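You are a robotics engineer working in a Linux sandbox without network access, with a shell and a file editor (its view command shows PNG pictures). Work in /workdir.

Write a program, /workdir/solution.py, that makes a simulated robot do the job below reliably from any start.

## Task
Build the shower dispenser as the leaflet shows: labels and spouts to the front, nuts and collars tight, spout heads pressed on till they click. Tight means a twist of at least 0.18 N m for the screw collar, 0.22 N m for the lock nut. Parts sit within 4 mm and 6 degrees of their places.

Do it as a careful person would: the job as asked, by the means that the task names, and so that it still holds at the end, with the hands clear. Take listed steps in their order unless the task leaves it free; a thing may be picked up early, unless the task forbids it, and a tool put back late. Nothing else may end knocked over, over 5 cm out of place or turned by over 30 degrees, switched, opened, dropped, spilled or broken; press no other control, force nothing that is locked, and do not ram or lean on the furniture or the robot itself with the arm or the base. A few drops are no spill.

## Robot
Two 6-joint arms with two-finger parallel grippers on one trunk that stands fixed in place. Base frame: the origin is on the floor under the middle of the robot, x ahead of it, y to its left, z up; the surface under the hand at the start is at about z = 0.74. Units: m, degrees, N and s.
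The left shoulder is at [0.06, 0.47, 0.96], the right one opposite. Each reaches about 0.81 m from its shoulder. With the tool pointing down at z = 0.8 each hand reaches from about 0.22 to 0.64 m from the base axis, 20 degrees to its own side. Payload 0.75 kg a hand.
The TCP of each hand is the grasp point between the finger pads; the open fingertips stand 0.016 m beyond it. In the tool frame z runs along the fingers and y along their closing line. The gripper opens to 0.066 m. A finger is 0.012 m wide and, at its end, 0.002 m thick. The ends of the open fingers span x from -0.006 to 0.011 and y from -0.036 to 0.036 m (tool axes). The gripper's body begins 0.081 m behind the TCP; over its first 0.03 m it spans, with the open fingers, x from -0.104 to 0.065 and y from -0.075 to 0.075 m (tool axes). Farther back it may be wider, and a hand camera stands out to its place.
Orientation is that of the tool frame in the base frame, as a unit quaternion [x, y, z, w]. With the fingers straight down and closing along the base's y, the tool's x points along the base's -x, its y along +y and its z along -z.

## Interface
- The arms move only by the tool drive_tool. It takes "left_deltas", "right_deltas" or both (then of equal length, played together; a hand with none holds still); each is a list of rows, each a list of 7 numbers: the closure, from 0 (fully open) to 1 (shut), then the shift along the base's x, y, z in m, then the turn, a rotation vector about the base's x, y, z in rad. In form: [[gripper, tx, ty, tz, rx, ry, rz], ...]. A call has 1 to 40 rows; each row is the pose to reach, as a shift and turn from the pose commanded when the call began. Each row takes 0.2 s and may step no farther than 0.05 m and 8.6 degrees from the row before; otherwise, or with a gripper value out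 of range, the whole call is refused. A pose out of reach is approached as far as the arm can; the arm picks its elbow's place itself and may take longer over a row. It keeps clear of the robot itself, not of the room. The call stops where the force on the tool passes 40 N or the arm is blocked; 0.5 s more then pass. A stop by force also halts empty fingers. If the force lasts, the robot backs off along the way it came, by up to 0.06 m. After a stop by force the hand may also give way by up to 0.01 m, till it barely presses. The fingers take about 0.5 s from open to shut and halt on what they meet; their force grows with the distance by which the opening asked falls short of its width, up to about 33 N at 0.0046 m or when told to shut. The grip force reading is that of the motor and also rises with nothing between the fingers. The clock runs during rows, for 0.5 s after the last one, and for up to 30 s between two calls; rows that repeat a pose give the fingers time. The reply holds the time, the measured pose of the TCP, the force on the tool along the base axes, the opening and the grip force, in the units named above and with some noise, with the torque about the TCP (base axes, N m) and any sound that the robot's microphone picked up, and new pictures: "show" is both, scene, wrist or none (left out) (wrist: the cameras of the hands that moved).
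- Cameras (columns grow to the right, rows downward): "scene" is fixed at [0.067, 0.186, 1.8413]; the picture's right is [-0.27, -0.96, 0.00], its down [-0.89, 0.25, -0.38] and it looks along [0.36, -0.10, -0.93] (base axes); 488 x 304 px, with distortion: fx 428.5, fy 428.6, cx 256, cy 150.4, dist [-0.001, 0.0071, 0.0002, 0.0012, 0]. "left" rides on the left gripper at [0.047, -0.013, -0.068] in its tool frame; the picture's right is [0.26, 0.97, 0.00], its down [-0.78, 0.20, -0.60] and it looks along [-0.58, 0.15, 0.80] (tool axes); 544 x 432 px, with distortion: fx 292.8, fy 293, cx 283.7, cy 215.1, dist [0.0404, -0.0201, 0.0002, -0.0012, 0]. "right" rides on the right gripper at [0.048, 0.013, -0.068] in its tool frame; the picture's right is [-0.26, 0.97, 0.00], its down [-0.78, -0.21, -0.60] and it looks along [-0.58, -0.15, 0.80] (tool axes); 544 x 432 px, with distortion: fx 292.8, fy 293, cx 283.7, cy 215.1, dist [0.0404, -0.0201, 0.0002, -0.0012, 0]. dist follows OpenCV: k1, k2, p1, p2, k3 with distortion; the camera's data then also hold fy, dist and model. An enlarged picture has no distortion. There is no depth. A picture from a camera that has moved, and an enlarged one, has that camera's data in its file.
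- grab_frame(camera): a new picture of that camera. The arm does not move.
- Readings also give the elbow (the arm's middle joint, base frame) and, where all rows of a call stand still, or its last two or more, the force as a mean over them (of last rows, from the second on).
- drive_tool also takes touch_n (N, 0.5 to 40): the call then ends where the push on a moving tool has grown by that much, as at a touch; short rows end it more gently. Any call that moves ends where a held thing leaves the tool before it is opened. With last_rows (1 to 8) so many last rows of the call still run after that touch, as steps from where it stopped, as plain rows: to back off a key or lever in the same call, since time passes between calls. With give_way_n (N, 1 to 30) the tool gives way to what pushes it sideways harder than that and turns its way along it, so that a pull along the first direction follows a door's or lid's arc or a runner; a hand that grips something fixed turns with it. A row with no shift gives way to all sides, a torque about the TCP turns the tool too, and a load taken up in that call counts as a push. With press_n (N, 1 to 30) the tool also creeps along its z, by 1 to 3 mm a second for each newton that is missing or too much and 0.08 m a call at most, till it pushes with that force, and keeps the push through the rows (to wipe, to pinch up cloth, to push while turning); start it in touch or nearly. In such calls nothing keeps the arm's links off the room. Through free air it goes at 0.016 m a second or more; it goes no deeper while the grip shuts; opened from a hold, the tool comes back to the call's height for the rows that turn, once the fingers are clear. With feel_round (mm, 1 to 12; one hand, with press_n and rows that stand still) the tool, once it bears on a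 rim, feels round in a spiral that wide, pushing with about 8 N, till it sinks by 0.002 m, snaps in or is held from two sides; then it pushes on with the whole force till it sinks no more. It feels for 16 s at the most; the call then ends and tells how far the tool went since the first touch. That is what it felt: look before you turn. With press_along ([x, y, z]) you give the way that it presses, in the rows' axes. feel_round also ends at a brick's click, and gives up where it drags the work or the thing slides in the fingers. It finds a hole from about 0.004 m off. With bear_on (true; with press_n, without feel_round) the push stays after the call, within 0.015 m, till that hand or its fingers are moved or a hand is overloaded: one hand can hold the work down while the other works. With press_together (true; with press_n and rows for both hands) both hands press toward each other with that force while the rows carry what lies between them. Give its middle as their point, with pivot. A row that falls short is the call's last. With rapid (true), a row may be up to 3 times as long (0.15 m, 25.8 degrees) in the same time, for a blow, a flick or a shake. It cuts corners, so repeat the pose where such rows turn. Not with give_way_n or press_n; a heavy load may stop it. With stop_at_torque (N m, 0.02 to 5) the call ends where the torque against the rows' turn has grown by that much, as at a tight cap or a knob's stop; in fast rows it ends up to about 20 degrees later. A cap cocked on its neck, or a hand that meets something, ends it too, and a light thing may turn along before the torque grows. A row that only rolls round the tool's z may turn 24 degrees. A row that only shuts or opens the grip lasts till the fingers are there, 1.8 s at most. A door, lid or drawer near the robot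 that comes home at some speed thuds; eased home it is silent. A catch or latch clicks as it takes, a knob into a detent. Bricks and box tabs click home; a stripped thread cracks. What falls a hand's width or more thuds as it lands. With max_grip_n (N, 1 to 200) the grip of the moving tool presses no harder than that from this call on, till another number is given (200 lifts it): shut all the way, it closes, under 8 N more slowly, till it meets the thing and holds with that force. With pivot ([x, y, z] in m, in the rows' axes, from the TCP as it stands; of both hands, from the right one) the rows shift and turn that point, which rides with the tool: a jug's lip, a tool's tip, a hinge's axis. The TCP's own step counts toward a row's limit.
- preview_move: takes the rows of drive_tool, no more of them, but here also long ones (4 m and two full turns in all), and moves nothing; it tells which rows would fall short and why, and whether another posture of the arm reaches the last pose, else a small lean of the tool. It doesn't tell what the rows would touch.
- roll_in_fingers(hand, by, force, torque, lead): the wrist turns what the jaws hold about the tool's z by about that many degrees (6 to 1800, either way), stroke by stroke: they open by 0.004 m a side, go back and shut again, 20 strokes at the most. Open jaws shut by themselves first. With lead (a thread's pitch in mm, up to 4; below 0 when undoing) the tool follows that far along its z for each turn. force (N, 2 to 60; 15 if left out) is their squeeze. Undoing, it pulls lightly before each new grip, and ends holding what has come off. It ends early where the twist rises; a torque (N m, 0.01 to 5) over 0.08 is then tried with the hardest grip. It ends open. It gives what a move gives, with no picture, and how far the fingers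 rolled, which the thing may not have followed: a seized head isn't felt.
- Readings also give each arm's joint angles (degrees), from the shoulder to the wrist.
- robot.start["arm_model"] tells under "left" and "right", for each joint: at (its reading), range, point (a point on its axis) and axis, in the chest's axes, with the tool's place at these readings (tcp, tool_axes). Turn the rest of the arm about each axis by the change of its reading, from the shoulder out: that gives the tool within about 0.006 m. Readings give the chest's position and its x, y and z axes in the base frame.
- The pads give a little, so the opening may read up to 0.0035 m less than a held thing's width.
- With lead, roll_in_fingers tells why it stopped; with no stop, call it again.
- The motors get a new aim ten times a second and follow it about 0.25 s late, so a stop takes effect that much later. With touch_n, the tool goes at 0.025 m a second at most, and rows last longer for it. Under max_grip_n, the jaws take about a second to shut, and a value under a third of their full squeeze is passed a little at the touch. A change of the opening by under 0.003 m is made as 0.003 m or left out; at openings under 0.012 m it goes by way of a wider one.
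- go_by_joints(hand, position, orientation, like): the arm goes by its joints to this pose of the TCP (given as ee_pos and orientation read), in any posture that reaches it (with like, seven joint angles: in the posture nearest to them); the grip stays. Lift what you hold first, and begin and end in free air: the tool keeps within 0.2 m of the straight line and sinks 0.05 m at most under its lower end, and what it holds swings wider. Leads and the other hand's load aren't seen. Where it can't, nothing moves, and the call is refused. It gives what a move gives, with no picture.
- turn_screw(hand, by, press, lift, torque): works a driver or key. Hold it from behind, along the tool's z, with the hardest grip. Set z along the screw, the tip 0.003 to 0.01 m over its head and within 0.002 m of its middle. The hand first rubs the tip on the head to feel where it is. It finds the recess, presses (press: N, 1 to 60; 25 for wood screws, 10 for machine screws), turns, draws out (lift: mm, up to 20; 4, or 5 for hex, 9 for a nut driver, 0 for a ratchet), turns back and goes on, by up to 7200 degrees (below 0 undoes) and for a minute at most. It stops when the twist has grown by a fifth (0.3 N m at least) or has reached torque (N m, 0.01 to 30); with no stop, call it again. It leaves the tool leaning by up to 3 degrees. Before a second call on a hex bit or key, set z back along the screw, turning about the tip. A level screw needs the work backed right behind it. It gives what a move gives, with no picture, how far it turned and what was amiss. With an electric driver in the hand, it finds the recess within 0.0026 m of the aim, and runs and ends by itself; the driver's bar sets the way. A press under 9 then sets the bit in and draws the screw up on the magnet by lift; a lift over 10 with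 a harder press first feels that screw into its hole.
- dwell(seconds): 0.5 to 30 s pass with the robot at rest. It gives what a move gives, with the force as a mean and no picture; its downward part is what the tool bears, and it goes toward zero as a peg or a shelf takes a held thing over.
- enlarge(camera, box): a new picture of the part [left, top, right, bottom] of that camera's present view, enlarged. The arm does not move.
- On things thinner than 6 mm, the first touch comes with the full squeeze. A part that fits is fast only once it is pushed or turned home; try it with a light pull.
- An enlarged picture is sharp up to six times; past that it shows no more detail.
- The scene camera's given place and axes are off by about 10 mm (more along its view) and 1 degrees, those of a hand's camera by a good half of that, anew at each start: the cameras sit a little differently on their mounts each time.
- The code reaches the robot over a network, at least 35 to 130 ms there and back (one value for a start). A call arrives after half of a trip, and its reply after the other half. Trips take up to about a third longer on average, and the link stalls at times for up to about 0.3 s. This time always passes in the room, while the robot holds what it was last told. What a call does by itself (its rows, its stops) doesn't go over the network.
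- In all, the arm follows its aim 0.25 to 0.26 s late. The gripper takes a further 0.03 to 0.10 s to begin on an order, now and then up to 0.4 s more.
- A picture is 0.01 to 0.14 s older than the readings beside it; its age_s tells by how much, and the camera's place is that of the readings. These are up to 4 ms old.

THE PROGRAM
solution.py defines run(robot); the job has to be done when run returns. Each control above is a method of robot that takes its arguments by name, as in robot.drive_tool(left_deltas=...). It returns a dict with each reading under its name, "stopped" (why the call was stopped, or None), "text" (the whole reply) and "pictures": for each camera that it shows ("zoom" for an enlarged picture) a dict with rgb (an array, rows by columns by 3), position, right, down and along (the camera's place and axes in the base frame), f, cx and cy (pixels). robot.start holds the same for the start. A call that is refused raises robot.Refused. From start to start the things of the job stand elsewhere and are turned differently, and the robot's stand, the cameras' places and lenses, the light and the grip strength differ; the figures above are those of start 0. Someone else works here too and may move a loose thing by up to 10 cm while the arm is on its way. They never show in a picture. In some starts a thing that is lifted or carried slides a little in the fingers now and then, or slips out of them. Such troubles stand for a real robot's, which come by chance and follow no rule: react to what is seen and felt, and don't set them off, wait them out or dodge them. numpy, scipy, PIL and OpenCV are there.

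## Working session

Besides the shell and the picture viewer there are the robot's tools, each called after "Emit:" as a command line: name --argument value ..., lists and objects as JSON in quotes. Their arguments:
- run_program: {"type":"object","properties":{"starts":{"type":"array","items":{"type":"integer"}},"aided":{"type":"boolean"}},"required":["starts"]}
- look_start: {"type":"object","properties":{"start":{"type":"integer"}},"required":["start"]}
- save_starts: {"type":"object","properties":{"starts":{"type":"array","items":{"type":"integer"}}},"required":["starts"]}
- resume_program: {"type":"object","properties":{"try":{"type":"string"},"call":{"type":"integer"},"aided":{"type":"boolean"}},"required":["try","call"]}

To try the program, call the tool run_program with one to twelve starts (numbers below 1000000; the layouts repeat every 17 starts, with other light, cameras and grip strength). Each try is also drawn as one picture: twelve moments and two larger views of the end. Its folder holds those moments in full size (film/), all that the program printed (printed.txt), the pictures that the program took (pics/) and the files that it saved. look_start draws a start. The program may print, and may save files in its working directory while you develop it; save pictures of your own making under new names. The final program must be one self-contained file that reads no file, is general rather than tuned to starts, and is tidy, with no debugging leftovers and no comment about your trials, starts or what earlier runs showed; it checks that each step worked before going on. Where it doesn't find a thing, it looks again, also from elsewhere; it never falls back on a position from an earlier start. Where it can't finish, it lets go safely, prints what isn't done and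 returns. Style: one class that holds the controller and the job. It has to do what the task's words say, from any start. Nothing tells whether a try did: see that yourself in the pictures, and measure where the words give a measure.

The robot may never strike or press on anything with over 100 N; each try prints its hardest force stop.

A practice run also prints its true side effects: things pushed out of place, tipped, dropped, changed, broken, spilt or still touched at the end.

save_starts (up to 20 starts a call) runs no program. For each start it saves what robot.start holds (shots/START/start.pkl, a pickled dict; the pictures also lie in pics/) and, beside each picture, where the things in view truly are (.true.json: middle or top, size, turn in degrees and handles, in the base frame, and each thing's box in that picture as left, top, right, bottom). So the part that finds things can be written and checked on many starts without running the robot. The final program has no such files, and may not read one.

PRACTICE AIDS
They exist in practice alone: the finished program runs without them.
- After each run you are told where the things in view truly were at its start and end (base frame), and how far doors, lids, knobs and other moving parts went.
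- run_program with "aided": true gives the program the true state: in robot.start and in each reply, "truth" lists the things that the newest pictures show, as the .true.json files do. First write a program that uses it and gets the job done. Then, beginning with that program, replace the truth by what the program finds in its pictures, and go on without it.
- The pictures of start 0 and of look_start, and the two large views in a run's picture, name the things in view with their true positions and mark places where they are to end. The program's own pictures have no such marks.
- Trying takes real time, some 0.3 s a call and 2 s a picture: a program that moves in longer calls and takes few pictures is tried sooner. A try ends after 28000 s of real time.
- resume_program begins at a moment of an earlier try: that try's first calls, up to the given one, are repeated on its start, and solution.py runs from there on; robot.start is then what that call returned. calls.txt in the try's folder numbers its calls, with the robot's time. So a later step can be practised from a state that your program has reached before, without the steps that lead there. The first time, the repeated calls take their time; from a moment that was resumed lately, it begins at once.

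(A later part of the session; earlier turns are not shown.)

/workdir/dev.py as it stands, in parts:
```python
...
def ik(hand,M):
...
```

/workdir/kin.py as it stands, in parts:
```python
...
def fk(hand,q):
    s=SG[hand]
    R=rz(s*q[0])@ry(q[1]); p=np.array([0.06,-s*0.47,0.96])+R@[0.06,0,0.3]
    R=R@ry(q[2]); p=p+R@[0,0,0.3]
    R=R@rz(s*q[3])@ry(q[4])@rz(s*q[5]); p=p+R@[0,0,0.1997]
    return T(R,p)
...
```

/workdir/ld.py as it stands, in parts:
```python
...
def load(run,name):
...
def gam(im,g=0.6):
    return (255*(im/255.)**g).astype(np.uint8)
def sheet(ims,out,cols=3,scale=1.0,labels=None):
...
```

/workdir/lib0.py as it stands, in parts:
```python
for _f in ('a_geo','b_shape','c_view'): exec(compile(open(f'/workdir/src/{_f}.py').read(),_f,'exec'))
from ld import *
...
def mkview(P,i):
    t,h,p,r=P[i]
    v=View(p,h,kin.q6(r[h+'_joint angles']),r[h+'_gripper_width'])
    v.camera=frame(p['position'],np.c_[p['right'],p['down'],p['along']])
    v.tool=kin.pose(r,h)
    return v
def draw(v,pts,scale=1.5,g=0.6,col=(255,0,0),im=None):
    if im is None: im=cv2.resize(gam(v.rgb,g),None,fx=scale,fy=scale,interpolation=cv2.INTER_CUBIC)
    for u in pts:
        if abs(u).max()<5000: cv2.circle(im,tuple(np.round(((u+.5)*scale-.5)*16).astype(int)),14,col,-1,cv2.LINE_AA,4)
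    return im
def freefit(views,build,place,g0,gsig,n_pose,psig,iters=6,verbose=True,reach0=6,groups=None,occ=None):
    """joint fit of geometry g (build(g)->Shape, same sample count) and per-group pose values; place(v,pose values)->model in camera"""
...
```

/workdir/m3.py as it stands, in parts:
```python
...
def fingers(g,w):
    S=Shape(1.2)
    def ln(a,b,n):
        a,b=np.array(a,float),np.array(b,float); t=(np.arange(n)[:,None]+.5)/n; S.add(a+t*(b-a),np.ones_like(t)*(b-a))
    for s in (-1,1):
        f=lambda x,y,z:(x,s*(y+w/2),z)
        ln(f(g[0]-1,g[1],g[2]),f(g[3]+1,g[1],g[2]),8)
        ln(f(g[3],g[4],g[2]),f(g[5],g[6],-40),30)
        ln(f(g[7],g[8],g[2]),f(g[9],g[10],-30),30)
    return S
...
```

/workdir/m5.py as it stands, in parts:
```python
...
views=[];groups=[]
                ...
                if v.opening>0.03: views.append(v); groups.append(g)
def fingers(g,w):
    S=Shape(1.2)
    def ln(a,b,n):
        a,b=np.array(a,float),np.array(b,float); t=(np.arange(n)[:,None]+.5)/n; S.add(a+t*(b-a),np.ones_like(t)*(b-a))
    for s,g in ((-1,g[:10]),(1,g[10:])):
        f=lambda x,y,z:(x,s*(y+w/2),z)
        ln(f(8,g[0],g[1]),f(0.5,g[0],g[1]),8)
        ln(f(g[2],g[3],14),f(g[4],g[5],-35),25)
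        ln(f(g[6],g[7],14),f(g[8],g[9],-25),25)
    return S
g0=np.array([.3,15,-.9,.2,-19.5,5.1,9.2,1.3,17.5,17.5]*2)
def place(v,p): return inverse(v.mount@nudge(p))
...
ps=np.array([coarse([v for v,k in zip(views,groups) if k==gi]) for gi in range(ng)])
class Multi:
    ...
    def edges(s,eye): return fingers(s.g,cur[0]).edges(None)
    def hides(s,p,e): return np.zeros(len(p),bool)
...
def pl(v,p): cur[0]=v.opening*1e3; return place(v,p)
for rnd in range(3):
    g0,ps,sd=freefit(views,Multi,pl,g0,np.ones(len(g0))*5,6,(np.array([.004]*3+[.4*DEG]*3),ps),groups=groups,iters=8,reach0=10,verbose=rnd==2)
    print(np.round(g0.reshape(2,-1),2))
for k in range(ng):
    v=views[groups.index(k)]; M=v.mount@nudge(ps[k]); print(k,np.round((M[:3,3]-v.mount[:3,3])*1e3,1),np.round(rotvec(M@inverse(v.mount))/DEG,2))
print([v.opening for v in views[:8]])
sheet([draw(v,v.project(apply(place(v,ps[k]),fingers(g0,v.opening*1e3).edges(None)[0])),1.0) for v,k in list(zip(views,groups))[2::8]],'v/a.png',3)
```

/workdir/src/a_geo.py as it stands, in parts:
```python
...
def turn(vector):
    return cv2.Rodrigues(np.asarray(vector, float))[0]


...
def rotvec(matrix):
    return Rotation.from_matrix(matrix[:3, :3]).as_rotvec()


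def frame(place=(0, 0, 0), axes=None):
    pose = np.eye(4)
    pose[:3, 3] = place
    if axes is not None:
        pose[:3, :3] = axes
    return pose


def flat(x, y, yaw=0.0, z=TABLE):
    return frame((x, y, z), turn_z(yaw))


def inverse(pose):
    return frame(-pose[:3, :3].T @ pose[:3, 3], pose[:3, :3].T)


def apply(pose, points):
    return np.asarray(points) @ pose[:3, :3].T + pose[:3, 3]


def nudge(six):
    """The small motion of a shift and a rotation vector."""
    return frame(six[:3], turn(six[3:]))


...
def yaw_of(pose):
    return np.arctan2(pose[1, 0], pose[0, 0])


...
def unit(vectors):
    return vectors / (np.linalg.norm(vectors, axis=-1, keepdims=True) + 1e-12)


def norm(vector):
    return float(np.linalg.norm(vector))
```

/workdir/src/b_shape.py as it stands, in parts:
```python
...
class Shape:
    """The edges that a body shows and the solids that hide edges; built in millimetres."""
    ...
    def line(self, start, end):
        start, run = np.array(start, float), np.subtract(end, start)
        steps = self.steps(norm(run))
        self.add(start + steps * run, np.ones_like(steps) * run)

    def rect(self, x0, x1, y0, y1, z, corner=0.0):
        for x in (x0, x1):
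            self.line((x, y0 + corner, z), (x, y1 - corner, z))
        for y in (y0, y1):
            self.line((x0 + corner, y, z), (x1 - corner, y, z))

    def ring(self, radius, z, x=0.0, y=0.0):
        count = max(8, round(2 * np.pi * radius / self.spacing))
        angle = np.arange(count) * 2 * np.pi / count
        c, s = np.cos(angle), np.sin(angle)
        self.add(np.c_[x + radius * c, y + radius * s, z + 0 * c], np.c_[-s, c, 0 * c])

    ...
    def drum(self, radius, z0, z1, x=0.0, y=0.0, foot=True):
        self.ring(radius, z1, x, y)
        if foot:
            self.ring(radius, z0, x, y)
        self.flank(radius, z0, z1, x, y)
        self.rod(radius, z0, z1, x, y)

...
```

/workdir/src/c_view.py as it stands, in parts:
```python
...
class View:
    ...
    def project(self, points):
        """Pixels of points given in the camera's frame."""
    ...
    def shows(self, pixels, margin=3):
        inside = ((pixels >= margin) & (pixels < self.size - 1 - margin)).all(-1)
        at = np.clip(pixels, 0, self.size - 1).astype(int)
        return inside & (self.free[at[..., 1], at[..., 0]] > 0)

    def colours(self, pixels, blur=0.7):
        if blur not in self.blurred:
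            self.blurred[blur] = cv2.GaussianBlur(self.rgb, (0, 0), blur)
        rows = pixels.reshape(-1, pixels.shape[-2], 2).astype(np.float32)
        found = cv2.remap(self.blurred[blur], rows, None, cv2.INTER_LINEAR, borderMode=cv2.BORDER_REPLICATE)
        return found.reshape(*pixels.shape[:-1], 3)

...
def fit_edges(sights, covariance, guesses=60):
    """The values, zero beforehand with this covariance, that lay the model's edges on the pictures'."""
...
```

```bash
cd /workdir; cat >> m5.py <<'EOF'
for v,k in list(zip(views,groups))[:24]:
    o=[]
    pts,ways=fingers(g0,v.opening*1e3).edges(None)
    for sl in (slice(0,58),slice(58,116)):
        f=fit_edges([(v,lambda p:(pts[sl],ways[sl]),lambda p:place(v,ps[k])@frame(p))],[.001]*3)
        o+=[np.round(f.values*1e3,2),round(f.share,2)]
    print(k,v.opening,*o)
EOF
python3 m5.py | tail -24
```

```text
0 0.0661 [0.15 0.12 0.05] 0.96 [ 0.17  0.08 -0.1 ] 0.96
0 0.0499 [-0.   -0.    0.01] 0.9 [-0.04  0.1  -0.04] 0.97
0 0.036 [-0.11 -0.12 -0.02] 0.86 [-0.21 -0.07 -0.03] 0.98
0 0.0661 [ 0.02 -0.01 -0.09] 0.93 [ 0.02 -0.1   0.04] 0.97
1 0.0661 [0.08 0.04 0.02] 0.92 [-0.02 -0.14  0.12] 0.97
1 0.0499 [ 0.06 -0.08 -0.02] 0.92 [-0.03  0.04  0.06] 0.96
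1 0.036 [-0.19 -0.02  0.01] 0.97 [-0.29  0.02 -0.14] 0.96
1 0.0661 [0.03 0.46 0.22] 0.89 [0.03 0.21 0.01] 0.96
2 0.066 [-0.22  0.32 -0.16] 0.73 [-0.07  0.4  -0.32] 0.95
2 0.0501 [-0.08  0.09 -0.09] 0.72 [-0.08 -0.   -0.04] 0.97
2 0.036 [ 0.13 -0.05  0.04] 0.71 [ 0.1  -0.05  0.03] 0.97
2 0.066 [ 0.06 -0.06 -0.08] 0.74 [ 0.08 -0.05 -0.06] 0.95
3 0.066 [ 0.4  -0.34  0.05] 0.97 [ 0.35 -0.29  0.11] 0.94
3 0.0501 [-0.2  -0.01 -0.06] 0.96 [-0.11  0.07 -0.05] 0.95
3 0.036 [ 0.06 -0.19  0.06] 0.96 [ 0.08 -0.04  0.02] 0.96
3 0.066 [-0.03  0.04  0.12] 0.95 [-0.    0.07 -0.12] 0.93
4 0.066 [-0.11  0.19 -0.04] 0.9 [-0.15  0.1   0.02] 0.94
4 0.05 [-0.1  -0.05 -0.01] 0.95 [-0.22 -0.02  0.04] 0.96
4 0.036 [0.08 0.03 0.04] 0.92 [0.02 0.15 0.12] 0.96
4 0.066 [ 0.09 -0.04 -0.01] 0.91 [0.02 0.04 0.11] 0.95
5 0.066 [0.17 0.03 0.15] 0.82 [ 0.15 -0.05  0.02] 0.96
5 0.05 [ 0.24 -0.22  0.13] 0.92 [ 0.17 -0.28  0.11] 0.96
5 0.036 [-0.24 -0.02 -0.05] 0.89 [-0.24  0.05 -0.09] 0.95
5 0.066 [-0.07  0.03 -0.06] 0.83 [-0.13  0.07 -0.1 ] 0.97
```

View /workdir/v/a.png

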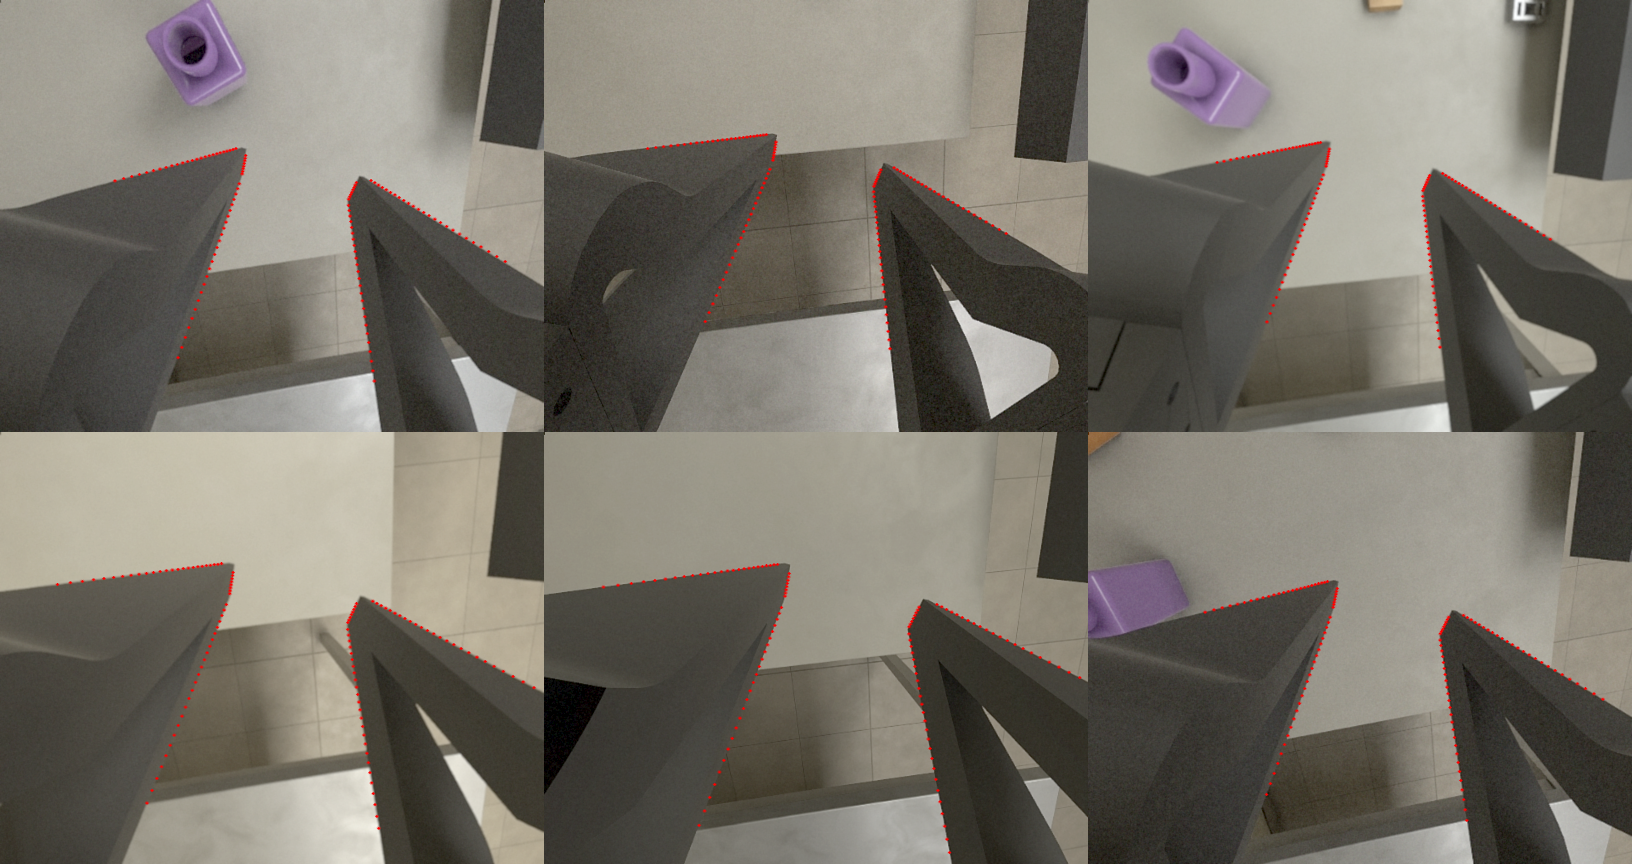

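```bash
cd /workdir; python3 - <<'EOF'
s=open('m5.py').read()
s=s[:s.index("for k in range(ng):")]
s=s.replace("def fingers(g,w):","for v,k in zip(views,groups): v.mount=views[groups.index(k)].mount\nfor s in range(17):\n    st=pickle.load(open(f'shots/{s}/start.pkl','rb'))\n    for h in HANDS:\n        if s in (0,1,2,3,5,6): continue\n        v=mkview([('s',h,st['pictures'][h],st)],0); v.mount=inverse(v.tool)@v.camera; views.append(v); groups.append(groups[-1]+1)\ndef fingers(g,w):")
s=s.replace("for s,g in ((-1,g[:10]),(1,g[10:])):","for s in (-1,1):").replace("17.5,17.5]*2)","17.5,17.5])").replace("reshape(2,-1)","ravel()")
s=s.replace("for rnd in range(3):","for rnd in range(4):\n    for gi in range(ng):\n        f=fit_edges([(v,lambda p,v=v:fingers(g0,v.opening*1e3).edges(None),lambda p,v=v:place(v,ps[gi]+p)) for v,k in zip(views,groups) if k==gi],[.0015]*3+[.4*DEG]*3); ps[gi]+=f.values")
s+='''
R=[]
for k in range(ng):
    v=views[groups.index(k)]; M=v.mount@nudge(ps[k]); R.append(np.r_[(M[:3,3]-v.mount[:3,3])*1e3,rotvec(M@inverse(v.mount))/DEG])
R=np.array(R); print(np.round(R[:12],2)); print(R.mean(0),R.std(0), np.abs(R).max(0),np.round(np.linalg.norm(R[:,:3],axis=1),1))
'''
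open('m6.py','w').write(s)
EOF
python3 m6.py
```

```text
[ -0.01  16.57  -1.39   0.21 -19.1    5.09   9.81   3.31  17.66  20.06]
[ -0.01  16.64  -1.4    0.22 -19.11   5.1    9.84   3.34  17.69  20.09]
share [0.93 0.85 0.9  0.93 0.92 0.87 0.94 0.9  0.85 0.81 0.82 0.84 0.94 0.93 0.94 0.95 0.93 0.93 0.9  0.93 0.89 0.95 0.91 0.89 0.88 0.81 0.81 0.88 0.93 0.9  0.91 0.92 0.9  0.85 0.88 0.9  0.85 0.81 0.88
 0.89 0.95 0.95 0.93 0.95 0.83 0.88 0.79 0.84 0.88 0.85 0.82 0.45 0.76 0.87 0.83 0.81 0.88 0.86 0.9  0.89 0.77 0.73 0.85 0.87 0.82 0.92 0.88 0.8  0.78 0.87]
[ -0.01  16.64  -1.4    0.22 -19.11   5.1    9.84   3.34  17.69  20.09]
[ -0.01  16.64  -1.4    0.22 -19.11   5.1    9.84   3.34  17.69  20.09]
[[  0.38  -2.74   3.35   0.12  -0.8    0.34]
 [  6.23  -3.68  -0.5    0.23  -0.05  -0.21]
 [ -1.48   0.62  -5.13   0.35   0.19  -0.38]
 [  0.88   2.16  -6.47   0.43   0.01   0.22]
 [  2.44  -3.62  -6.95  -0.02  -0.3   -0.44]
 [  4.52  -1.2    1.33   0.41   0.28   0.02]
 [ -5.82  -0.6    9.53  -0.21  -0.04   0.05]
 [  4.45  -1.33  -1.02  -0.55  -0.52  -0.14]
 [-10.24  -2.64  13.78   0.12  -0.16  -0.04]
 [  1.2    3.38   8.24   0.6    0.31   0.35]
 [ -0.64  -3.15   4.56   0.57  -0.24  -0.13]
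 [ -0.5    2.21  -4.71   0.29  -0.17   0.1 ]]
[ 0.00007835  0.55195758 -0.00006299  0.02519538 -0.00371758  0.02893978] [4.43806336 2.66027589 5.71686423 0.29671496 0.29832801 0.27604748] [10.24063631  5.92409979 13.78022363  0.60345818  0.80198131  0.57441212] [ 4.3  7.3  5.4  6.9  8.2  4.9 11.2  4.8 17.4  9.   5.6  5.2  8.3  6.5  7.8  7.3  3.7 12.8  7.6  1.2  9.4  8.6  8.1  7.5  7.5  9.5  2.5  2.9  4.6  4.7 12.9  7.5  4.9  2.5]
```

```bash
cd /workdir; cat > src/d_finger.py <<'EOF'
# ---------------------------------------------------------------- the fingers, as a hand camera sees them

FINGER_EDGES = (((8.0, 0.0, 16.0), (0.5, 0.0, 16.0)),
                ((-1.4, 0.2, 13.4), (-19.1, 5.1, -35.6)),
                ((9.8, 3.3, 13.4), (17.7, 20.1, -25.6)))
FINGER_BLADE = ((9.5, 0, 16), (9.5, 2.3, 16), (-0.5, 0, 16), (-0.5, 2, 16), (20.5, 5.5, -39), (20.5, 25.8, -39),
                (-20.4, 5.5, -39), (-20.4, 22, -39))
FINGER_ROOT = ((20, 5.4, -37), (20, 26, -37), (26, 6, -42), (26, 27, -42), (30.5, 7, -50), (30.5, 27, -50),
               (31, 8, -64), (31, 27, -64), (-20.4, 5.5, -39), (-29, 8, -64), (-29, 27, -64))


def both_fingers(points, opening):
    points = np.array(points, float) * MM + (0, opening / 2, 0)
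    return points, points * (1, -1, 1)


def finger_edges(opening):
    shape = Shape(1.6)
    for edge in FINGER_EDGES:
        for ends in both_fingers(edge, opening):
            shape.line(*(ends / MM))
    return shape.points, shape.ways


def mask_fingers(view, mount):
    view.free[:] = 1
    for part in (FINGER_BLADE, FINGER_ROOT):
        for points in both_fingers(part, view.opening):
            local = apply(inverse(mount), points)
            pixels = local[:, :2] / np.maximum(local[:, 2:], 2 * MM) * view.focal + view.middle
            cv2.fillConvexPoly(view.free, cv2.convexHull(pixels.astype(np.int32)), 0)
    margin = 2 * int(2 + view.focal[0] / 200) + 1
    view.free = cv2.erode(view.free, np.ones((margin, margin), np.uint8))


def find_mount(views, given):
    """The camera's true pose on its gripper, from the fingers' outlines."""
    shifts = np.array(list(itertools.product(np.arange(-18, 18.1, 1.5), repeat=3))) * MM
    shifts = shifts[np.linalg.norm(shifts, axis=1) < 22 * MM]
    scores = np.zeros(len(shifts))
    for view in views:
        points, ways = (part[::4] for part in finger_edges(view.opening))
        local = apply(inverse(given), points)[None] - shifts[:, None]
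        pixels = view.project(local)
        normals = unit((view.project(local + ways @ given[:3, :3]) - pixels)[..., ::-1] * (1, -1))
        one, other = (view.colours(pixels + side * normals, 2.0).mean(-1) for side in (-5, 5))
        scores += (np.minimum(abs(one - other) / (one + other + 10), 0.35) * view.shows(pixels)).mean(1)
    rough = given @ frame(shifts[scores.argmax()])
    fit = fit_edges([(view, lambda values, view=view: finger_edges(view.opening),
                      lambda values: inverse(rough @ nudge(values))) for view in views],
                    [2.5 * MM] * 3 + [0.35 * DEG] * 3)
    return rough @ nudge(fit.values), fit.share
EOF
sed -i "s/'c_view')/'c_view','d_finger')/" lib0.py
cat >> lib0.py <<'EOF'
np.set_printoptions(linewidth=200,suppress=True)
def mounts(start):
    L=pickle.load(open(f'/workdir/runs/005_start{start}/e3.pkl','rb')); out={}
    for h in HANDS:
        vs=[mkview([(t,h,r['pictures'][h],r)],0) for t,r in L[1:] if h in (r.get('pictures') or {})]
        out[h],sh=find_mount(vs[:3],inverse(vs[0].tool)@vs[0].camera)
    return out
EOF
cat > m7.py <<'EOF'
exec(open('/workdir/lib0.py').read())
import time;t=time.time()
M=mounts(0); print(time.time()-t); pickle.dump(M,open('mount0.pkl','wb'))
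L,P=load(4,'e2'); ims=[]
for i in (31,33,34,35,36,37,40,41,4):
    v=mkview(P,i); mask_fingers(v,M[v.hand]); im=gam(v.rgb,.6); im[v.free==0,0]=160; ims.append(im)
sheet(ims,'v/a.png',3,0.8)
EOF
python3 m7.py
```

```text
0.6506216526031494
```

View /workdir/v/a.png

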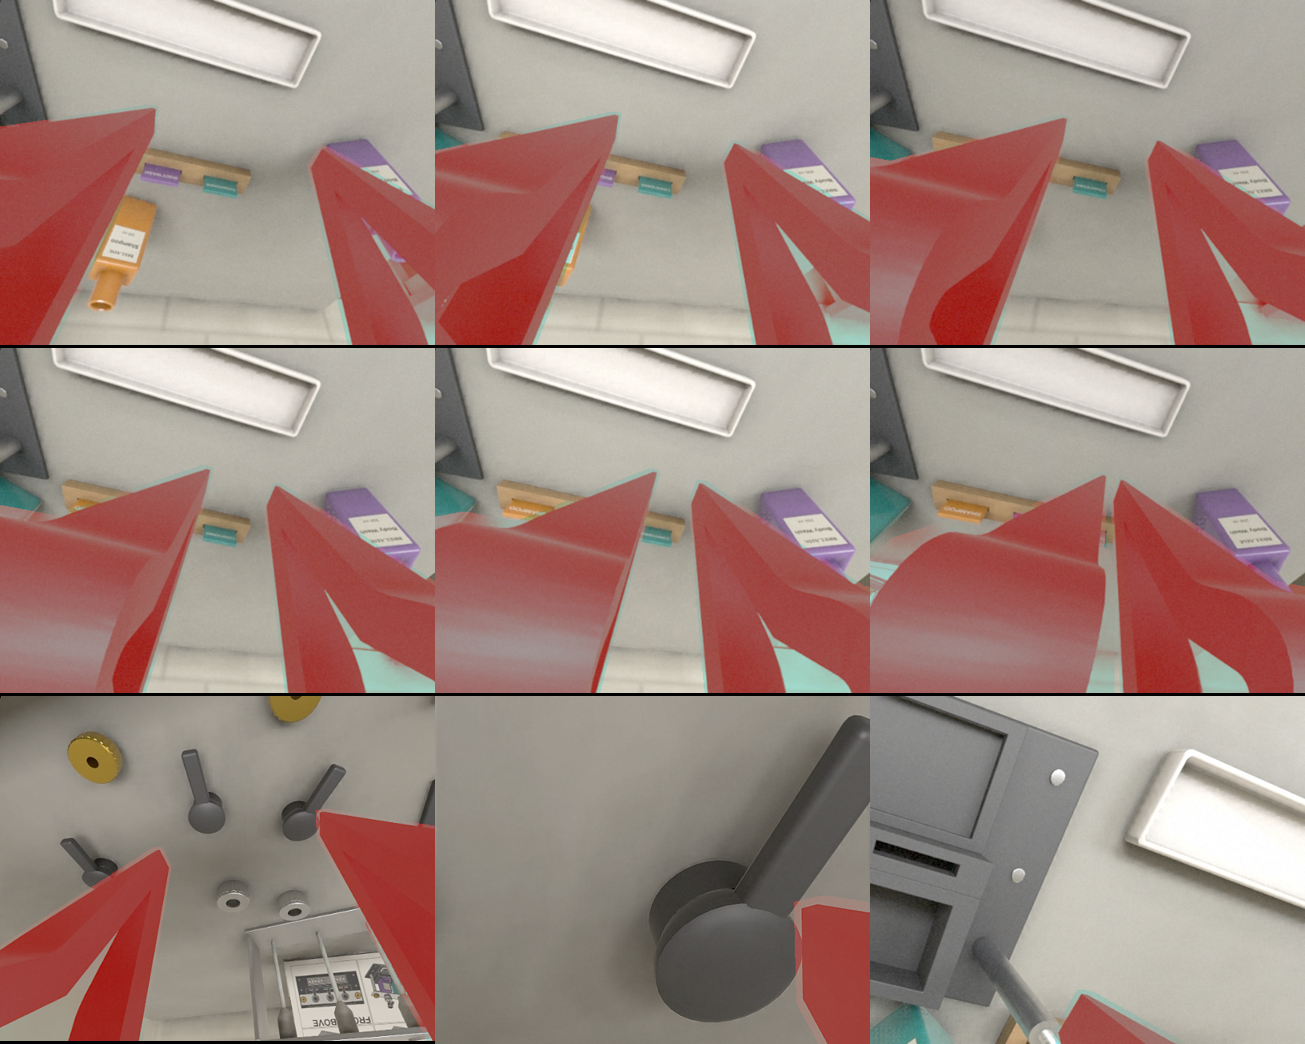

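```bash
cd /workdir; cat > m8.py <<'EOF'
exec(open('/workdir/lib0.py').read())
M=pickle.load(open('mount0.pkl','rb'))
L,P=load(4,'e2'); L3,P3=load(3,'e1')
views=[];groups=[]
for k,i0 in enumerate((3,8,13,18)):
    for i in range(i0,i0+4): views.append(mkview(P,i)); groups.append(k)
for i in (2,3,4,5,6,7,8,15,16,17,18,19,20,21): views.append(mkview(P3,i)); groups.append(groups[-1]+1)
for v in views: mask_fingers(v,M[v.hand]); v.camera=v.tool@M[v.hand]
for v,k in zip(views,groups): v.camera=views[groups.index(k)].camera
G=dict(px0=-107.2,px1=36,py=147,pz=6,bx0=-49.5,bx1=33.5,by=108,by0=106,hx=25,hy=25,fz=6,sx0=-44.7,sx1=-38.9,sy=21,rx0=-101.5,rx1=-55,ry=99.5,rz=10,ox0=-106,oy=106,cx0=-92.2,cx1=-43.8,cy=130,cr=3.5,cz=7,qy=130,qx=0,qr=7,qz=106,tr=3.5,tz=119)
def build(g):
    d=type('o',(),dict(zip(G,g))); S=Shape(4); S.steps=lambda l:(np.arange(max(1,round(round(l,-1)/4)))[:,None]+.5)/max(1,round(round(l,-1)/4))
    S.rect(d.px0,d.px1,-d.py,d.py,d.pz); S.box(d.px0,d.px1,-d.py,d.py,0,d.pz)
    S.line((d.bx0,-d.by0,31),(d.bx0,d.by0,31)); S.line((d.bx1,-d.by,31),(d.bx1,d.by,31))
    for s in (-1,1):
        S.line((d.bx0,s*d.by0,31),(-32,s*d.by0,31)); S.line((-32,s*d.by,31),(d.bx1,s*d.by,31))
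        S.ring(d.cr,d.cz,d.cx0,s*d.cy); S.ring(d.cr,d.cz,d.cx1,s*d.cy)
        S.drum(d.qr,d.pz,d.qz,d.qx,s*d.qy); S.drum(d.tr,d.qz,d.tz,d.qx,s*d.qy,foot=False)
    for y in (-70,0,70):
        S.rect(-d.hx,d.hx,y-d.hy,y+d.hy,31); S.rect(-d.hx,d.hx,y-d.hy,y+d.hy,d.fz); S.rect(d.sx0,d.sx1,y-d.sy,y+d.sy,31)
    S.box(d.bx0,-d.hx,-d.by0,d.by0,0,31); S.box(d.hx,d.bx1,-d.by,d.by,0,31)
    for a,b in ((-d.by,-70-d.hy),(-70+d.hy,-d.hy),(d.hy,70-d.hy),(70+d.hy,d.by)): S.box(-32,d.bx1,a,b,0,31)
    S.rect(d.rx0,d.rx1,-d.ry,d.ry,d.rz); S.rect(d.rx0,d.rx1,-d.ry,d.ry,d.pz)
    S.box(d.ox0,d.rx0,-d.oy,d.oy,0,d.rz); S.box(d.rx1,d.bx0,-d.oy,d.oy,0,d.rz)
    for s in (-1,1): S.box(d.ox0,d.bx0,min(s*d.ry,s*d.oy),max(s*d.ry,s*d.oy),0,d.rz); S.line((d.ox0,s*d.oy,d.rz),(d.bx0,s*d.oy,d.rz))
    S.line((d.ox0,-d.oy,d.rz),(d.ox0,d.oy,d.rz))
    return S
g0=np.array(list(G.values()),float); S=build(g0)
B=flat(0.425,0.022,-1*DEG)
def place(v,p): return inverse(frame(p[:3])@frame(v.camera[:3,3],turn(p[3:])@v.camera[:3,:3]))@B
def vis(S,Mx):
    eye=inverse(Mx)[:3,3]; p,w=S.edges(eye); k=~S.hides(p,eye); return p[k],w[k]
def coarse(vs):
    rng=np.random.default_rng(0); best=np.zeros(6)
    for sig,bl,n in ((1,4.,6000),(.4,3.,3000),(.15,2.,2000)):
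        C=best+rng.normal(0,1,(n,6))*np.r_[[.015]*3,[3.5*DEG]*3]*sig; C[0]=best; sc=np.zeros(n)
        for v in vs:
            p,w=vis(S,place(v,best)); p,w=p[::6],w[::6]; k=v.focal[0]/293
            Ms=np.array([place(v,c) for c in C]); c=np.einsum('mij,nj->mni',Ms[:,:3,:3],p)+Ms[:,None,:3,3]
            px=v.project(c); nn=unit((v.project(c+np.einsum('mij,nj->mni',Ms[:,:3,:3],w))-px)[...,::-1]*(1,-1))
            a,b=v.colours(px+bl*k*nn,bl*k*.7).mean(-1),v.colours(px-bl*k*nn,bl*k*.7).mean(-1)
            sc+=(np.minimum(abs(a-b)/(a+b+10),.12)*v.shows(px)*(np.minimum(a,b)<70)).sum(1)
        best=C[sc.argmax()]
    return best
ng=max(groups)+1; ps=np.zeros((ng,6))
for gi in range(ng):
    vs=[v for v,k in zip(views,groups) if k==gi]
    p0=coarse(vs)
    f=fit_edges([(v,lambda p,v=v:vis(S,place(v,p0+p)),lambda p,v=v:place(v,p0+p)) for v in vs],[.008]*3+[2*DEG]*3,150); ps[gi]=p0+f.values
    print(gi,np.round(ps[gi,:3]*1e3,1),np.round(ps[gi,3:]/DEG,1),round(f.share,2))
g,ps,sd=freefit(views,build,place,g0,np.ones(len(g0))*3,6,(np.array([.05]*3+[10*DEG]*3),ps),groups=groups,iters=10,reach0=10)
print(' '.join(f'{k}={a:.2f}({b:.2f})' for k,a,b in zip(G,g,sd)))
S=build(g)
pickle.dump((g,ps),open('m8.pkl','wb'))
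sheet([draw(v,v.project(apply(place(v,ps[k]),vis(S,place(v,ps[k]))[0])),1.0) for v,k in [list(zip(views,groups))[i] for i in (0,1,4,5,8,9,12,13,16,19,23,26)]],'v/a.png',4,0.9)
EOF
time python3 m8.py
```

```text
0 [-13.3  -1.3   7.3] [-0.4 -1.5  0.1] 0.2
1 [-14.3  20.4 -13.3] [ 1.5 -3.5 -0.9] 0.29
2 [ -1.8 -13.6  -9.7] [ 2.8 -2.1 -0.3] 0.3
3 [-11.4 -11.6 -10. ] [ 1.4 -1.8 -0.7] 0.28
4 [-10.5  -9.  -13.3] [ 2.8 -2.6  0.3] 0.47
5 [ 1.2 -7.9 -6.5] [ 2.1 -1.2 -0.4] 0.45
6 [42.6 -0.6  4.8] [ 1.2  7.2 -0.5] 0.31
7 [ -9.2 -13.7  -7.4] [ 3.2 -2.6 -0.4] 0.48
8 [  0.2 -15.    1.7] [ 3.6  0.9 -0.7] 0.39
9 [ 3.8 -8.   0.4] [ 1.3  0.8 -1.5] 0.41
10 [ -5.7  -4.  -13.3] [ 0.7 -3.3 -1.4] 0.54
11 [-15.1 -11.6 -19. ] [-0.5  0.1 -1.1] 0.53
12 [ 6.8 -8.7 -1.1] [-1.2  4.4 -2.7] 0.51
13 [25.3  6.5  1. ] [ 5.2 -1.8 -1.2] 0.23
14 [-10.7  -3.7   3.7] [-1.1  3.8 -3. ] 0.49
15 [-13.7  -1.1  -8.4] [-0.1  3.2 -2.7] 0.44
16 [-68.8 -39.2  12.9] [ 0.9 -1.2 -0.3] 0.22
17 [ -0.7 -14.6 -10.6] [-0.6  1.9 -2.4] 0.5
share [0.2  0.21 0.   0.25 0.45 0.41 0.05 0.08 0.44 0.45 0.69 0.26 0.43 0.49 0.23 0.45 0.52 0.51 0.34 0.58 0.37 0.51 0.41 0.58 0.58 0.22 0.58 0.54 0.2  0.47]
px0=-106.48(0.10) px1=35.34(0.16) py=146.53(0.10) pz=3.36(0.10) bx0=-48.46(0.07) bx1=33.03(0.07) by=106.72(0.09) by0=106.57(0.12) hx=24.21(0.04) hy=24.27(0.04) fz=3.92(0.20) sx0=-43.72(0.07) sx1=-37.70(0.07) sy=20.82(0.09) rx0=-100.46(0.09) rx1=-53.95(0.07) ry=98.61(0.08) rz=8.42(0.11) ox0=-105.80(0.10) oy=106.56(0.10) cx0=-92.03(0.16) cx1=-43.85(0.18) cy=130.77(0.13) cr=3.38(0.07) cz=4.56(0.19) qy=128.46(0.10) qx=0.06(0.07) qr=6.75(0.04) qz=104.64(0.19) tr=2.60(0.10) tz=116.86(0.16)
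real	0m41.704s
user	0m46.945s
sys	0m1.084s
```

View /workdir/v/a.png

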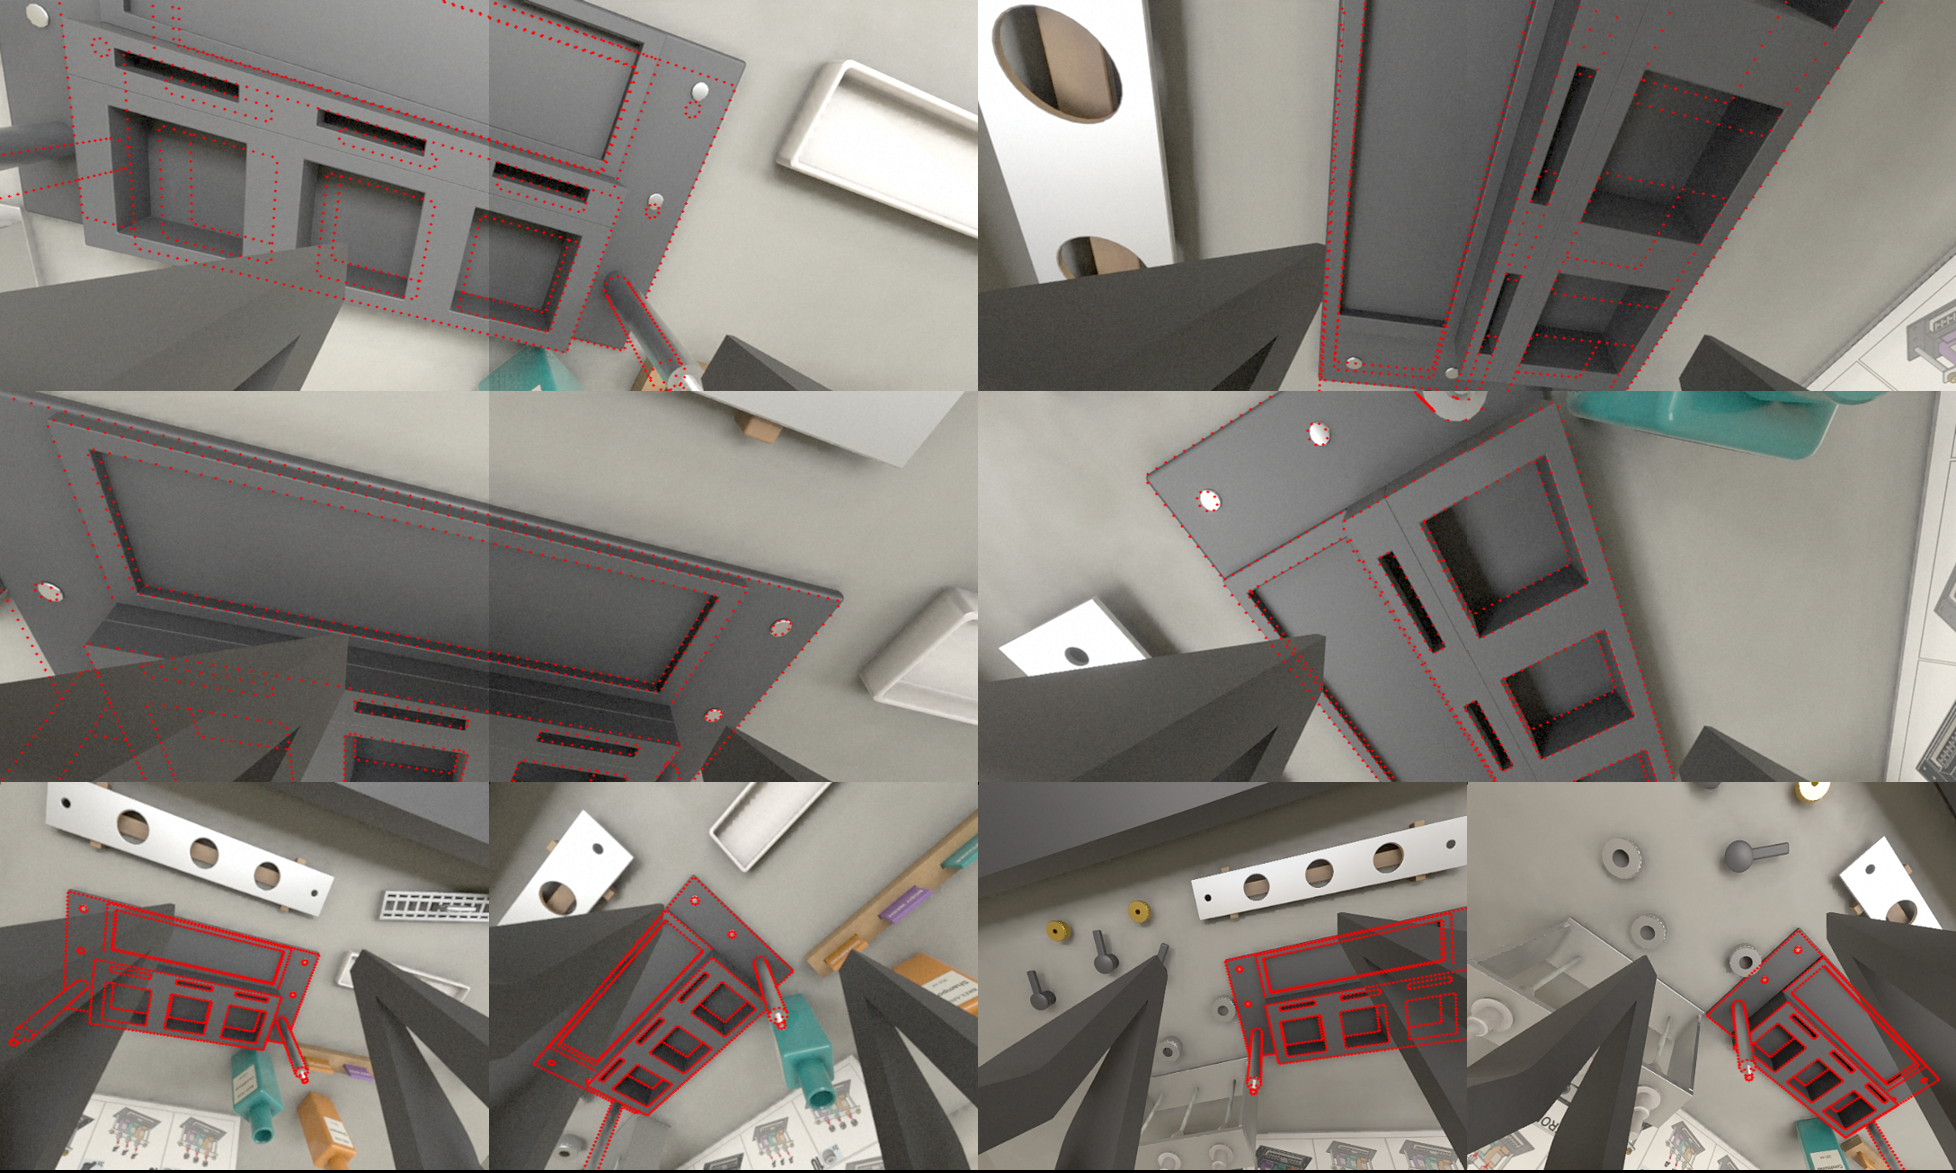

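```bash
cd /workdir; cat >> lib0.py <<'EOF'
def vis(S,Mx):
    eye=inverse(Mx)[:3,3]; p,w=S.edges(eye); k=~S.hides(p,eye); return p[k],w[k]
def Sh(sp):
    S=Shape(sp); S.steps=lambda l:(np.arange(max(2,round(round(l,-1)/sp)))[:,None]+.5)/max(2,round(round(l,-1)/sp)); return S
EOF
python3 - <<'EOF'
s=open('/workdir/m8.py').read()
s=s[:s.index("def coarse")]
s=s.replace("(-70,0,70)","(-72,0,72)").replace("70-d","72-d").replace("70+d","72+d").replace(",31)",",34)").replace("-32,","-33,")
s=s.replace("g0=np.array(list(G.values()),float); S=build(g0)","g0,ps=pickle.load(open('m8.pkl','rb')); g0=g0*72/70\nfor k in ('pz','fz','rz','cz','qz','tz'): g0[list(G).index(k)]+=34-31*72/70\nS=build(g0)")
s+='''
import dev
ng=max(groups)+1
first=[views[groups.index(k)] for k in range(ng)]
good=[2,3,4,5,7,9,10,11,12,14,15,17]
cams={}
for k in good:
    c=inverse(place(first[k],ps[k])); c[:3,3]*=72/70; c[2,3]+=(34-31*72/70)*MM; cams[k]=c   # camera in base
def model(x,v):
    return inverse(flat(*x[:3]))@kin.fk(v.hand,v.joints+x[3:].reshape(2,6)[HANDS.index(v.hand)])@M[v.hand]
for rnd in range(2):
    sol=least_squares(lambda x:np.concatenate([gap(model(x,first[k]),c)*[1,1,1,.2,.2,.2] for k,c in cams.items()]+[x[3:]*.02]),np.r_[.425,.022,0,np.zeros(12)],loss='soft_l1',f_scale=.002)
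    print(np.round(sol.x[:3],4),np.round(sol.x[3:]/DEG,2))
    for k in range(ng):
        vs=[v for v,j in zip(views,groups) if j==k]; c0=cams.get(k,model(sol.x,first[k]))
        f=fit_edges([(v,lambda p:vis(S,inverse(c0@nudge(p))),lambda p:inverse(c0@nudge(p))) for v in vs],[.005]*3+[1*DEG]*3,150)
        if f.share>.4: cams[k]=c0@nudge(f.values)
        print(k,round(f.share,2),np.round(gap(model(sol.x,first[k]),c0@nudge(f.values))*np.r_[[1e3]*3,[1/DEG]*3],1)) if rnd else 0
for v,k in zip(views,groups): v.c0=cams.get(k,model(sol.x,first[k]))
pl=lambda v,p:inverse(v.c0@nudge(p))
g,ps,sd=freefit(views,build,pl,g0,np.ones(len(g0))*3,6,np.array([.05]*3+[10*DEG]*3),groups=groups,iters=8,reach0=8)
print(' '.join(f'{k}={a:.2f}' for k,a,b in zip(G,g,sd)))
for v,k in zip(views,groups): v.c0=v.c0@nudge(ps[k])
Y=dict(x=-174,y=-10,yaw=-2,z=16,hl=148,hw=24,p=72,r=15,q=132,rq=4)
def yoke(g):
    d=type('o',(),dict(zip(Y,g))); S=Sh(4); S.rect(-d.hw,d.hw,-d.hl,d.hl,d.z)
    for y in (-d.p,0,d.p): S.ring(d.r,d.z,0,y)
    for y in (-d.q,d.q): S.ring(d.rq,d.z,0,y)
    F=flat(d.x*MM,d.y*MM,d.yaw*DEG,0); S.points=apply(F,S.points); S.ways=S.ways@F[:3,:3].T
    return S
y0=np.array(list(Y.values()),float); SY=yoke(y0)
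f=fit_edges([(v,lambda p:(SY.points,SY.ways),lambda p,v=v:inverse(v.c0)@flat(*p,0)) for v in views],[.01,.01,2*DEG],100); print(f.values,f.share)
c=apply(flat(*f.values,0),[y0[0]*MM,y0[1]*MM,0])/MM; y0[:2]=c[:2]; y0[2]+=f.values[2]/DEG
y,_,_=freefit(views,yoke,lambda v,p:inverse(v.c0@nudge(p)),y0,np.ones(len(y0))*5,6,np.array([.0002]*3+[.03*DEG]*3),groups=groups,iters=8,reach0=8)
print(' '.join(f'{k}={a:.2f}' for k,a in zip(Y,y)))
Bt=flat(.251,.011,-3*DEG)@inverse(flat(y[0]*MM,y[1]*MM,y[2]*DEG,0)); print('base',Bt[:3,3],yaw_of(Bt)/DEG)
for k,v in enumerate(first):
    t=Bt@v.c0@inverse(M[v.hand]); q=dev.ik(v.hand,t)
    print(k,v.hand,np.round(v.joints/DEG),np.round((t-v.tool)[:3,3]*1e3,1),np.round(rotvec(t@inverse(v.tool))/DEG,1),None if q is None else np.round((q-v.joints)/DEG,2))
pickle.dump((g,Bt,[(v.hand,v.joints,v.tool,v.c0) for v in first]),open('m9.pkl','wb'))
'''
open('/workdir/m9.py','w').write(s)
EOF
time python3 m9.py
```

```text
[ 0.4337  0.0321 -0.0086] [ 1.   -0.06  0.88 -3.28 -0.4   2.04 -0.97  0.87 -0.69  2.35  2.27  0.65]
[ 0.4337  0.0308 -0.0097] [ 1.12 -0.03  1.07 -3.37 -0.9   2.08 -1.25  0.66 -0.12  2.29  1.62  0.29]
0 0.59 [ 0.9  0.5 -2.4 -0.1 -0.1  0.2]
1 0.56 [-2.3 -1.7  0.8 -0.6  0.1  0.3]
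2 0.53 [ 1.4  0.   3.  -0.6  0.2  0. ]
3 0.53 [-1.8  0.6  0.3 -0.4  0.1 -0.1]
4 0.57 [ 0.4 -1.2 -1.6 -0.4  0.2  0.3]
5 0.6 [ 0.2  2.2 -0.4  0.1  0.4  0.2]
6 0.49 [-1.6 -2.2  0.7 -0.7  0.3 -0.1]
7 0.62 [ 0.2 -0.8  1.7 -0.6 -0.3 -0.1]
8 0.56 [-0.1  0.3  1.9 -0.6 -0.2 -0.3]
9 0.66 [ 0.1 -0.8  2.  -0.6  0.1  0.2]
10 0.62 [-1.3  1.2  2.  -0.4  0.6  0.2]
11 0.64 [-4.  -2.2  0.1 -0.7  0.2 -0.2]
12 0.68 [ 0.3  0.9 -0.3 -0.5 -0.3 -0. ]
13 0.55 [-2.8 -1.5  4.7 -0.5  0.6  0.1]
14 0.66 [ 1.1 -0.7  0.8 -0.   0.3  0.2]
15 0.61 [ 2.4  1.   1.9 -0.3  0.4  0.4]
16 0.7 [ 0.4  1.  -0.3 -0.  -0.  -0. ]
17 0.68 [-0.8  1.4  3.7 -0.5 -0.1  0.1]
share [0.69 0.66 0.   0.2  0.58 0.79 0.   0.52 0.67 0.71 0.82 0.62 0.44 0.56 0.65 0.61 0.57 0.67 0.48 0.63 0.57 0.7  0.67 0.63 0.7  0.56 0.7  0.62 0.77 0.71]
px0=-110.49 px1=37.19 py=150.95 pz=4.47 bx0=-49.91 bx1=33.97 by=109.79 by0=109.85 hx=24.93 hy=25.01 fz=4.79 sx0=-45.01 sx1=-38.80 sy=21.46 rx0=-104.25 rx1=-55.69 ry=101.46 rz=9.63 ox0=-109.78 oy=109.52 cx0=-95.05 cx1=-45.06 cy=134.90 cr=3.56 cz=5.53 qy=131.99 qx=0.03 qr=6.88 qz=110.33 tr=2.41 tz=122.78
[-0.01147306 -0.01114217 -0.00866982] 0.27061131596565247
share [0.   0.   0.   0.   0.11 0.   0.   0.   0.   0.25 0.   0.   0.54 0.   0.73 0.   0.84 0.22 0.58 0.79 0.89 0.87 0.34 0.9  0.23 0.31 0.89 0.89 0.67 0.39]
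x=-185.83 y=-18.98 yaw=-2.48 z=13.68 hl=147.57 hw=23.67 p=71.93 r=15.11 q=131.70 rq=3.91
base [0.43699643 0.0282745  0.74      ] -0.5240964096959637
0 left [46. 40. 50.  7. 96. 47.] [ 2.9 -0.8 -4.8] [ 2.8 -2.4  0.7] [ 1.1   1.01 -1.23 -3.44  0.41  2.03]
1 left [ 56.  31.  79.  -0.  58. -34.] [ 0.3 -2.2 -4.2] [ 1.6 -2.  -0.4] [ 1.08  0.7  -0.36 -3.09 -0.18  1.81]
2 left [ 65.  29.  85. -13.  63.  70.] [ 3.6 -1.1 -1.9] [ 1.3 -3.1 -0.6] [ 1.05  0.59 -0.06 -3.85 -0.23  2.2 ]
3 left [ 45.  26.  79.  -0.  67. -85.] [ 0.9 -1.8 -4. ] [ 2.2 -1.7 -0.1] [ 1.17  0.75 -0.49 -3.07  0.09  2.06]
4 left [ 55.  32.  57.  16. 102.  58.] [ 3.  -0.5 -7.3] [ 3.1 -2.8  0.9] [ 1.23  1.06 -1.07 -3.69  0.35  2.25]
5 left [66. 25. 84.  0. 72. 65.] [ 3.5  0.7 -4.2] [ 1.8 -3.2 -0.3] [ 1.18  0.58  0.04 -3.89 -0.22  2.29]
6 left [44. 29. 72. 18. 97. 45.] [  1.5   0.  -10. ] [ 3.9 -3.1  0.4] [ 1.66  0.73 -0.08 -4.21 -0.87  2.78]
7 left [ 43.  20.  86.  -2.  85. -17.] [ 4.8  0.  -4.9] [ 2.5 -2.6 -0.2] [ 1.09  0.64  0.02 -3.25 -0.87  2.03]
8 left [ 38.  19.  92.   1.  70. -52.] [ 2.7 -1.4 -4. ] [ 2.4 -1.7 -0.2] [ 1.2   0.76 -0.48 -3.03 -0.17  2.17]
9 left [ 57.  15. 106.  -6.  50.  20.] [ 3.  -1.3 -3.8] [ 1.4 -2.5 -0.8] [ 1.18  0.72  0.01 -3.98 -0.68  2.65]
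10 left [ 74.  11. 108. -11.  56.  69.] [ 4.8 -1.4 -3.8] [ 1.  -3.3 -0.6] [ 1.17  0.9   0.01 -4.35 -0.33  2.91]
11 right [ 55.  32.  57.  16. 102.  57.] [ 3.1 -9.8  0.7] [-0.4  3.  -0.6] [-1.77 -0.18  0.77  1.97  1.72 -0.6 ]
12 right [66. 25. 83.  0. 73. 65.] [ 3.1 -9.  -1.9] [-1.3  2.8 -2.2] [-1.58  0.2  -0.    1.93  2.09  0.07]
13 right [44. 28. 73. 18. 96. 45.] [-0.3 -7.9 -3.6] [ 0.6  2.1 -1.2] [-1.54 -0.55  2.26  1.65 -0.32 -0.79]
14 right [ 43.  20.  85.  -2.  86. -17.] [-1.5 -5.6 -0.9] [ 0.   3.1 -2.2] [-1.57  0.6  -0.3   2.34  2.02  0.05]
15 right [ 38.  19.  92.   1.  69. -52.] [-2.3 -5.1 -2.8] [ 0.5  3.3 -2.3] [-1.48  0.61 -0.38  2.63  2.04  0.03]
16 right [ 57.  15. 106.  -6.  50.  21.] [ 1.4 -8.7 -2.8] [-0.9  2.8 -2.9] [-1.57  0.42 -0.3   2.14  2.18  0.2 ]
17 right [ 73.  11. 108. -11.  56.  69.] [  4.7 -10.3  -4.6] [-1.5  2.  -3.1] [-1.76  0.26  0.31  1.7   1.63  0.3 ]
real	0m8.706s
user	0m13.580s
sys	0m0.228s
```

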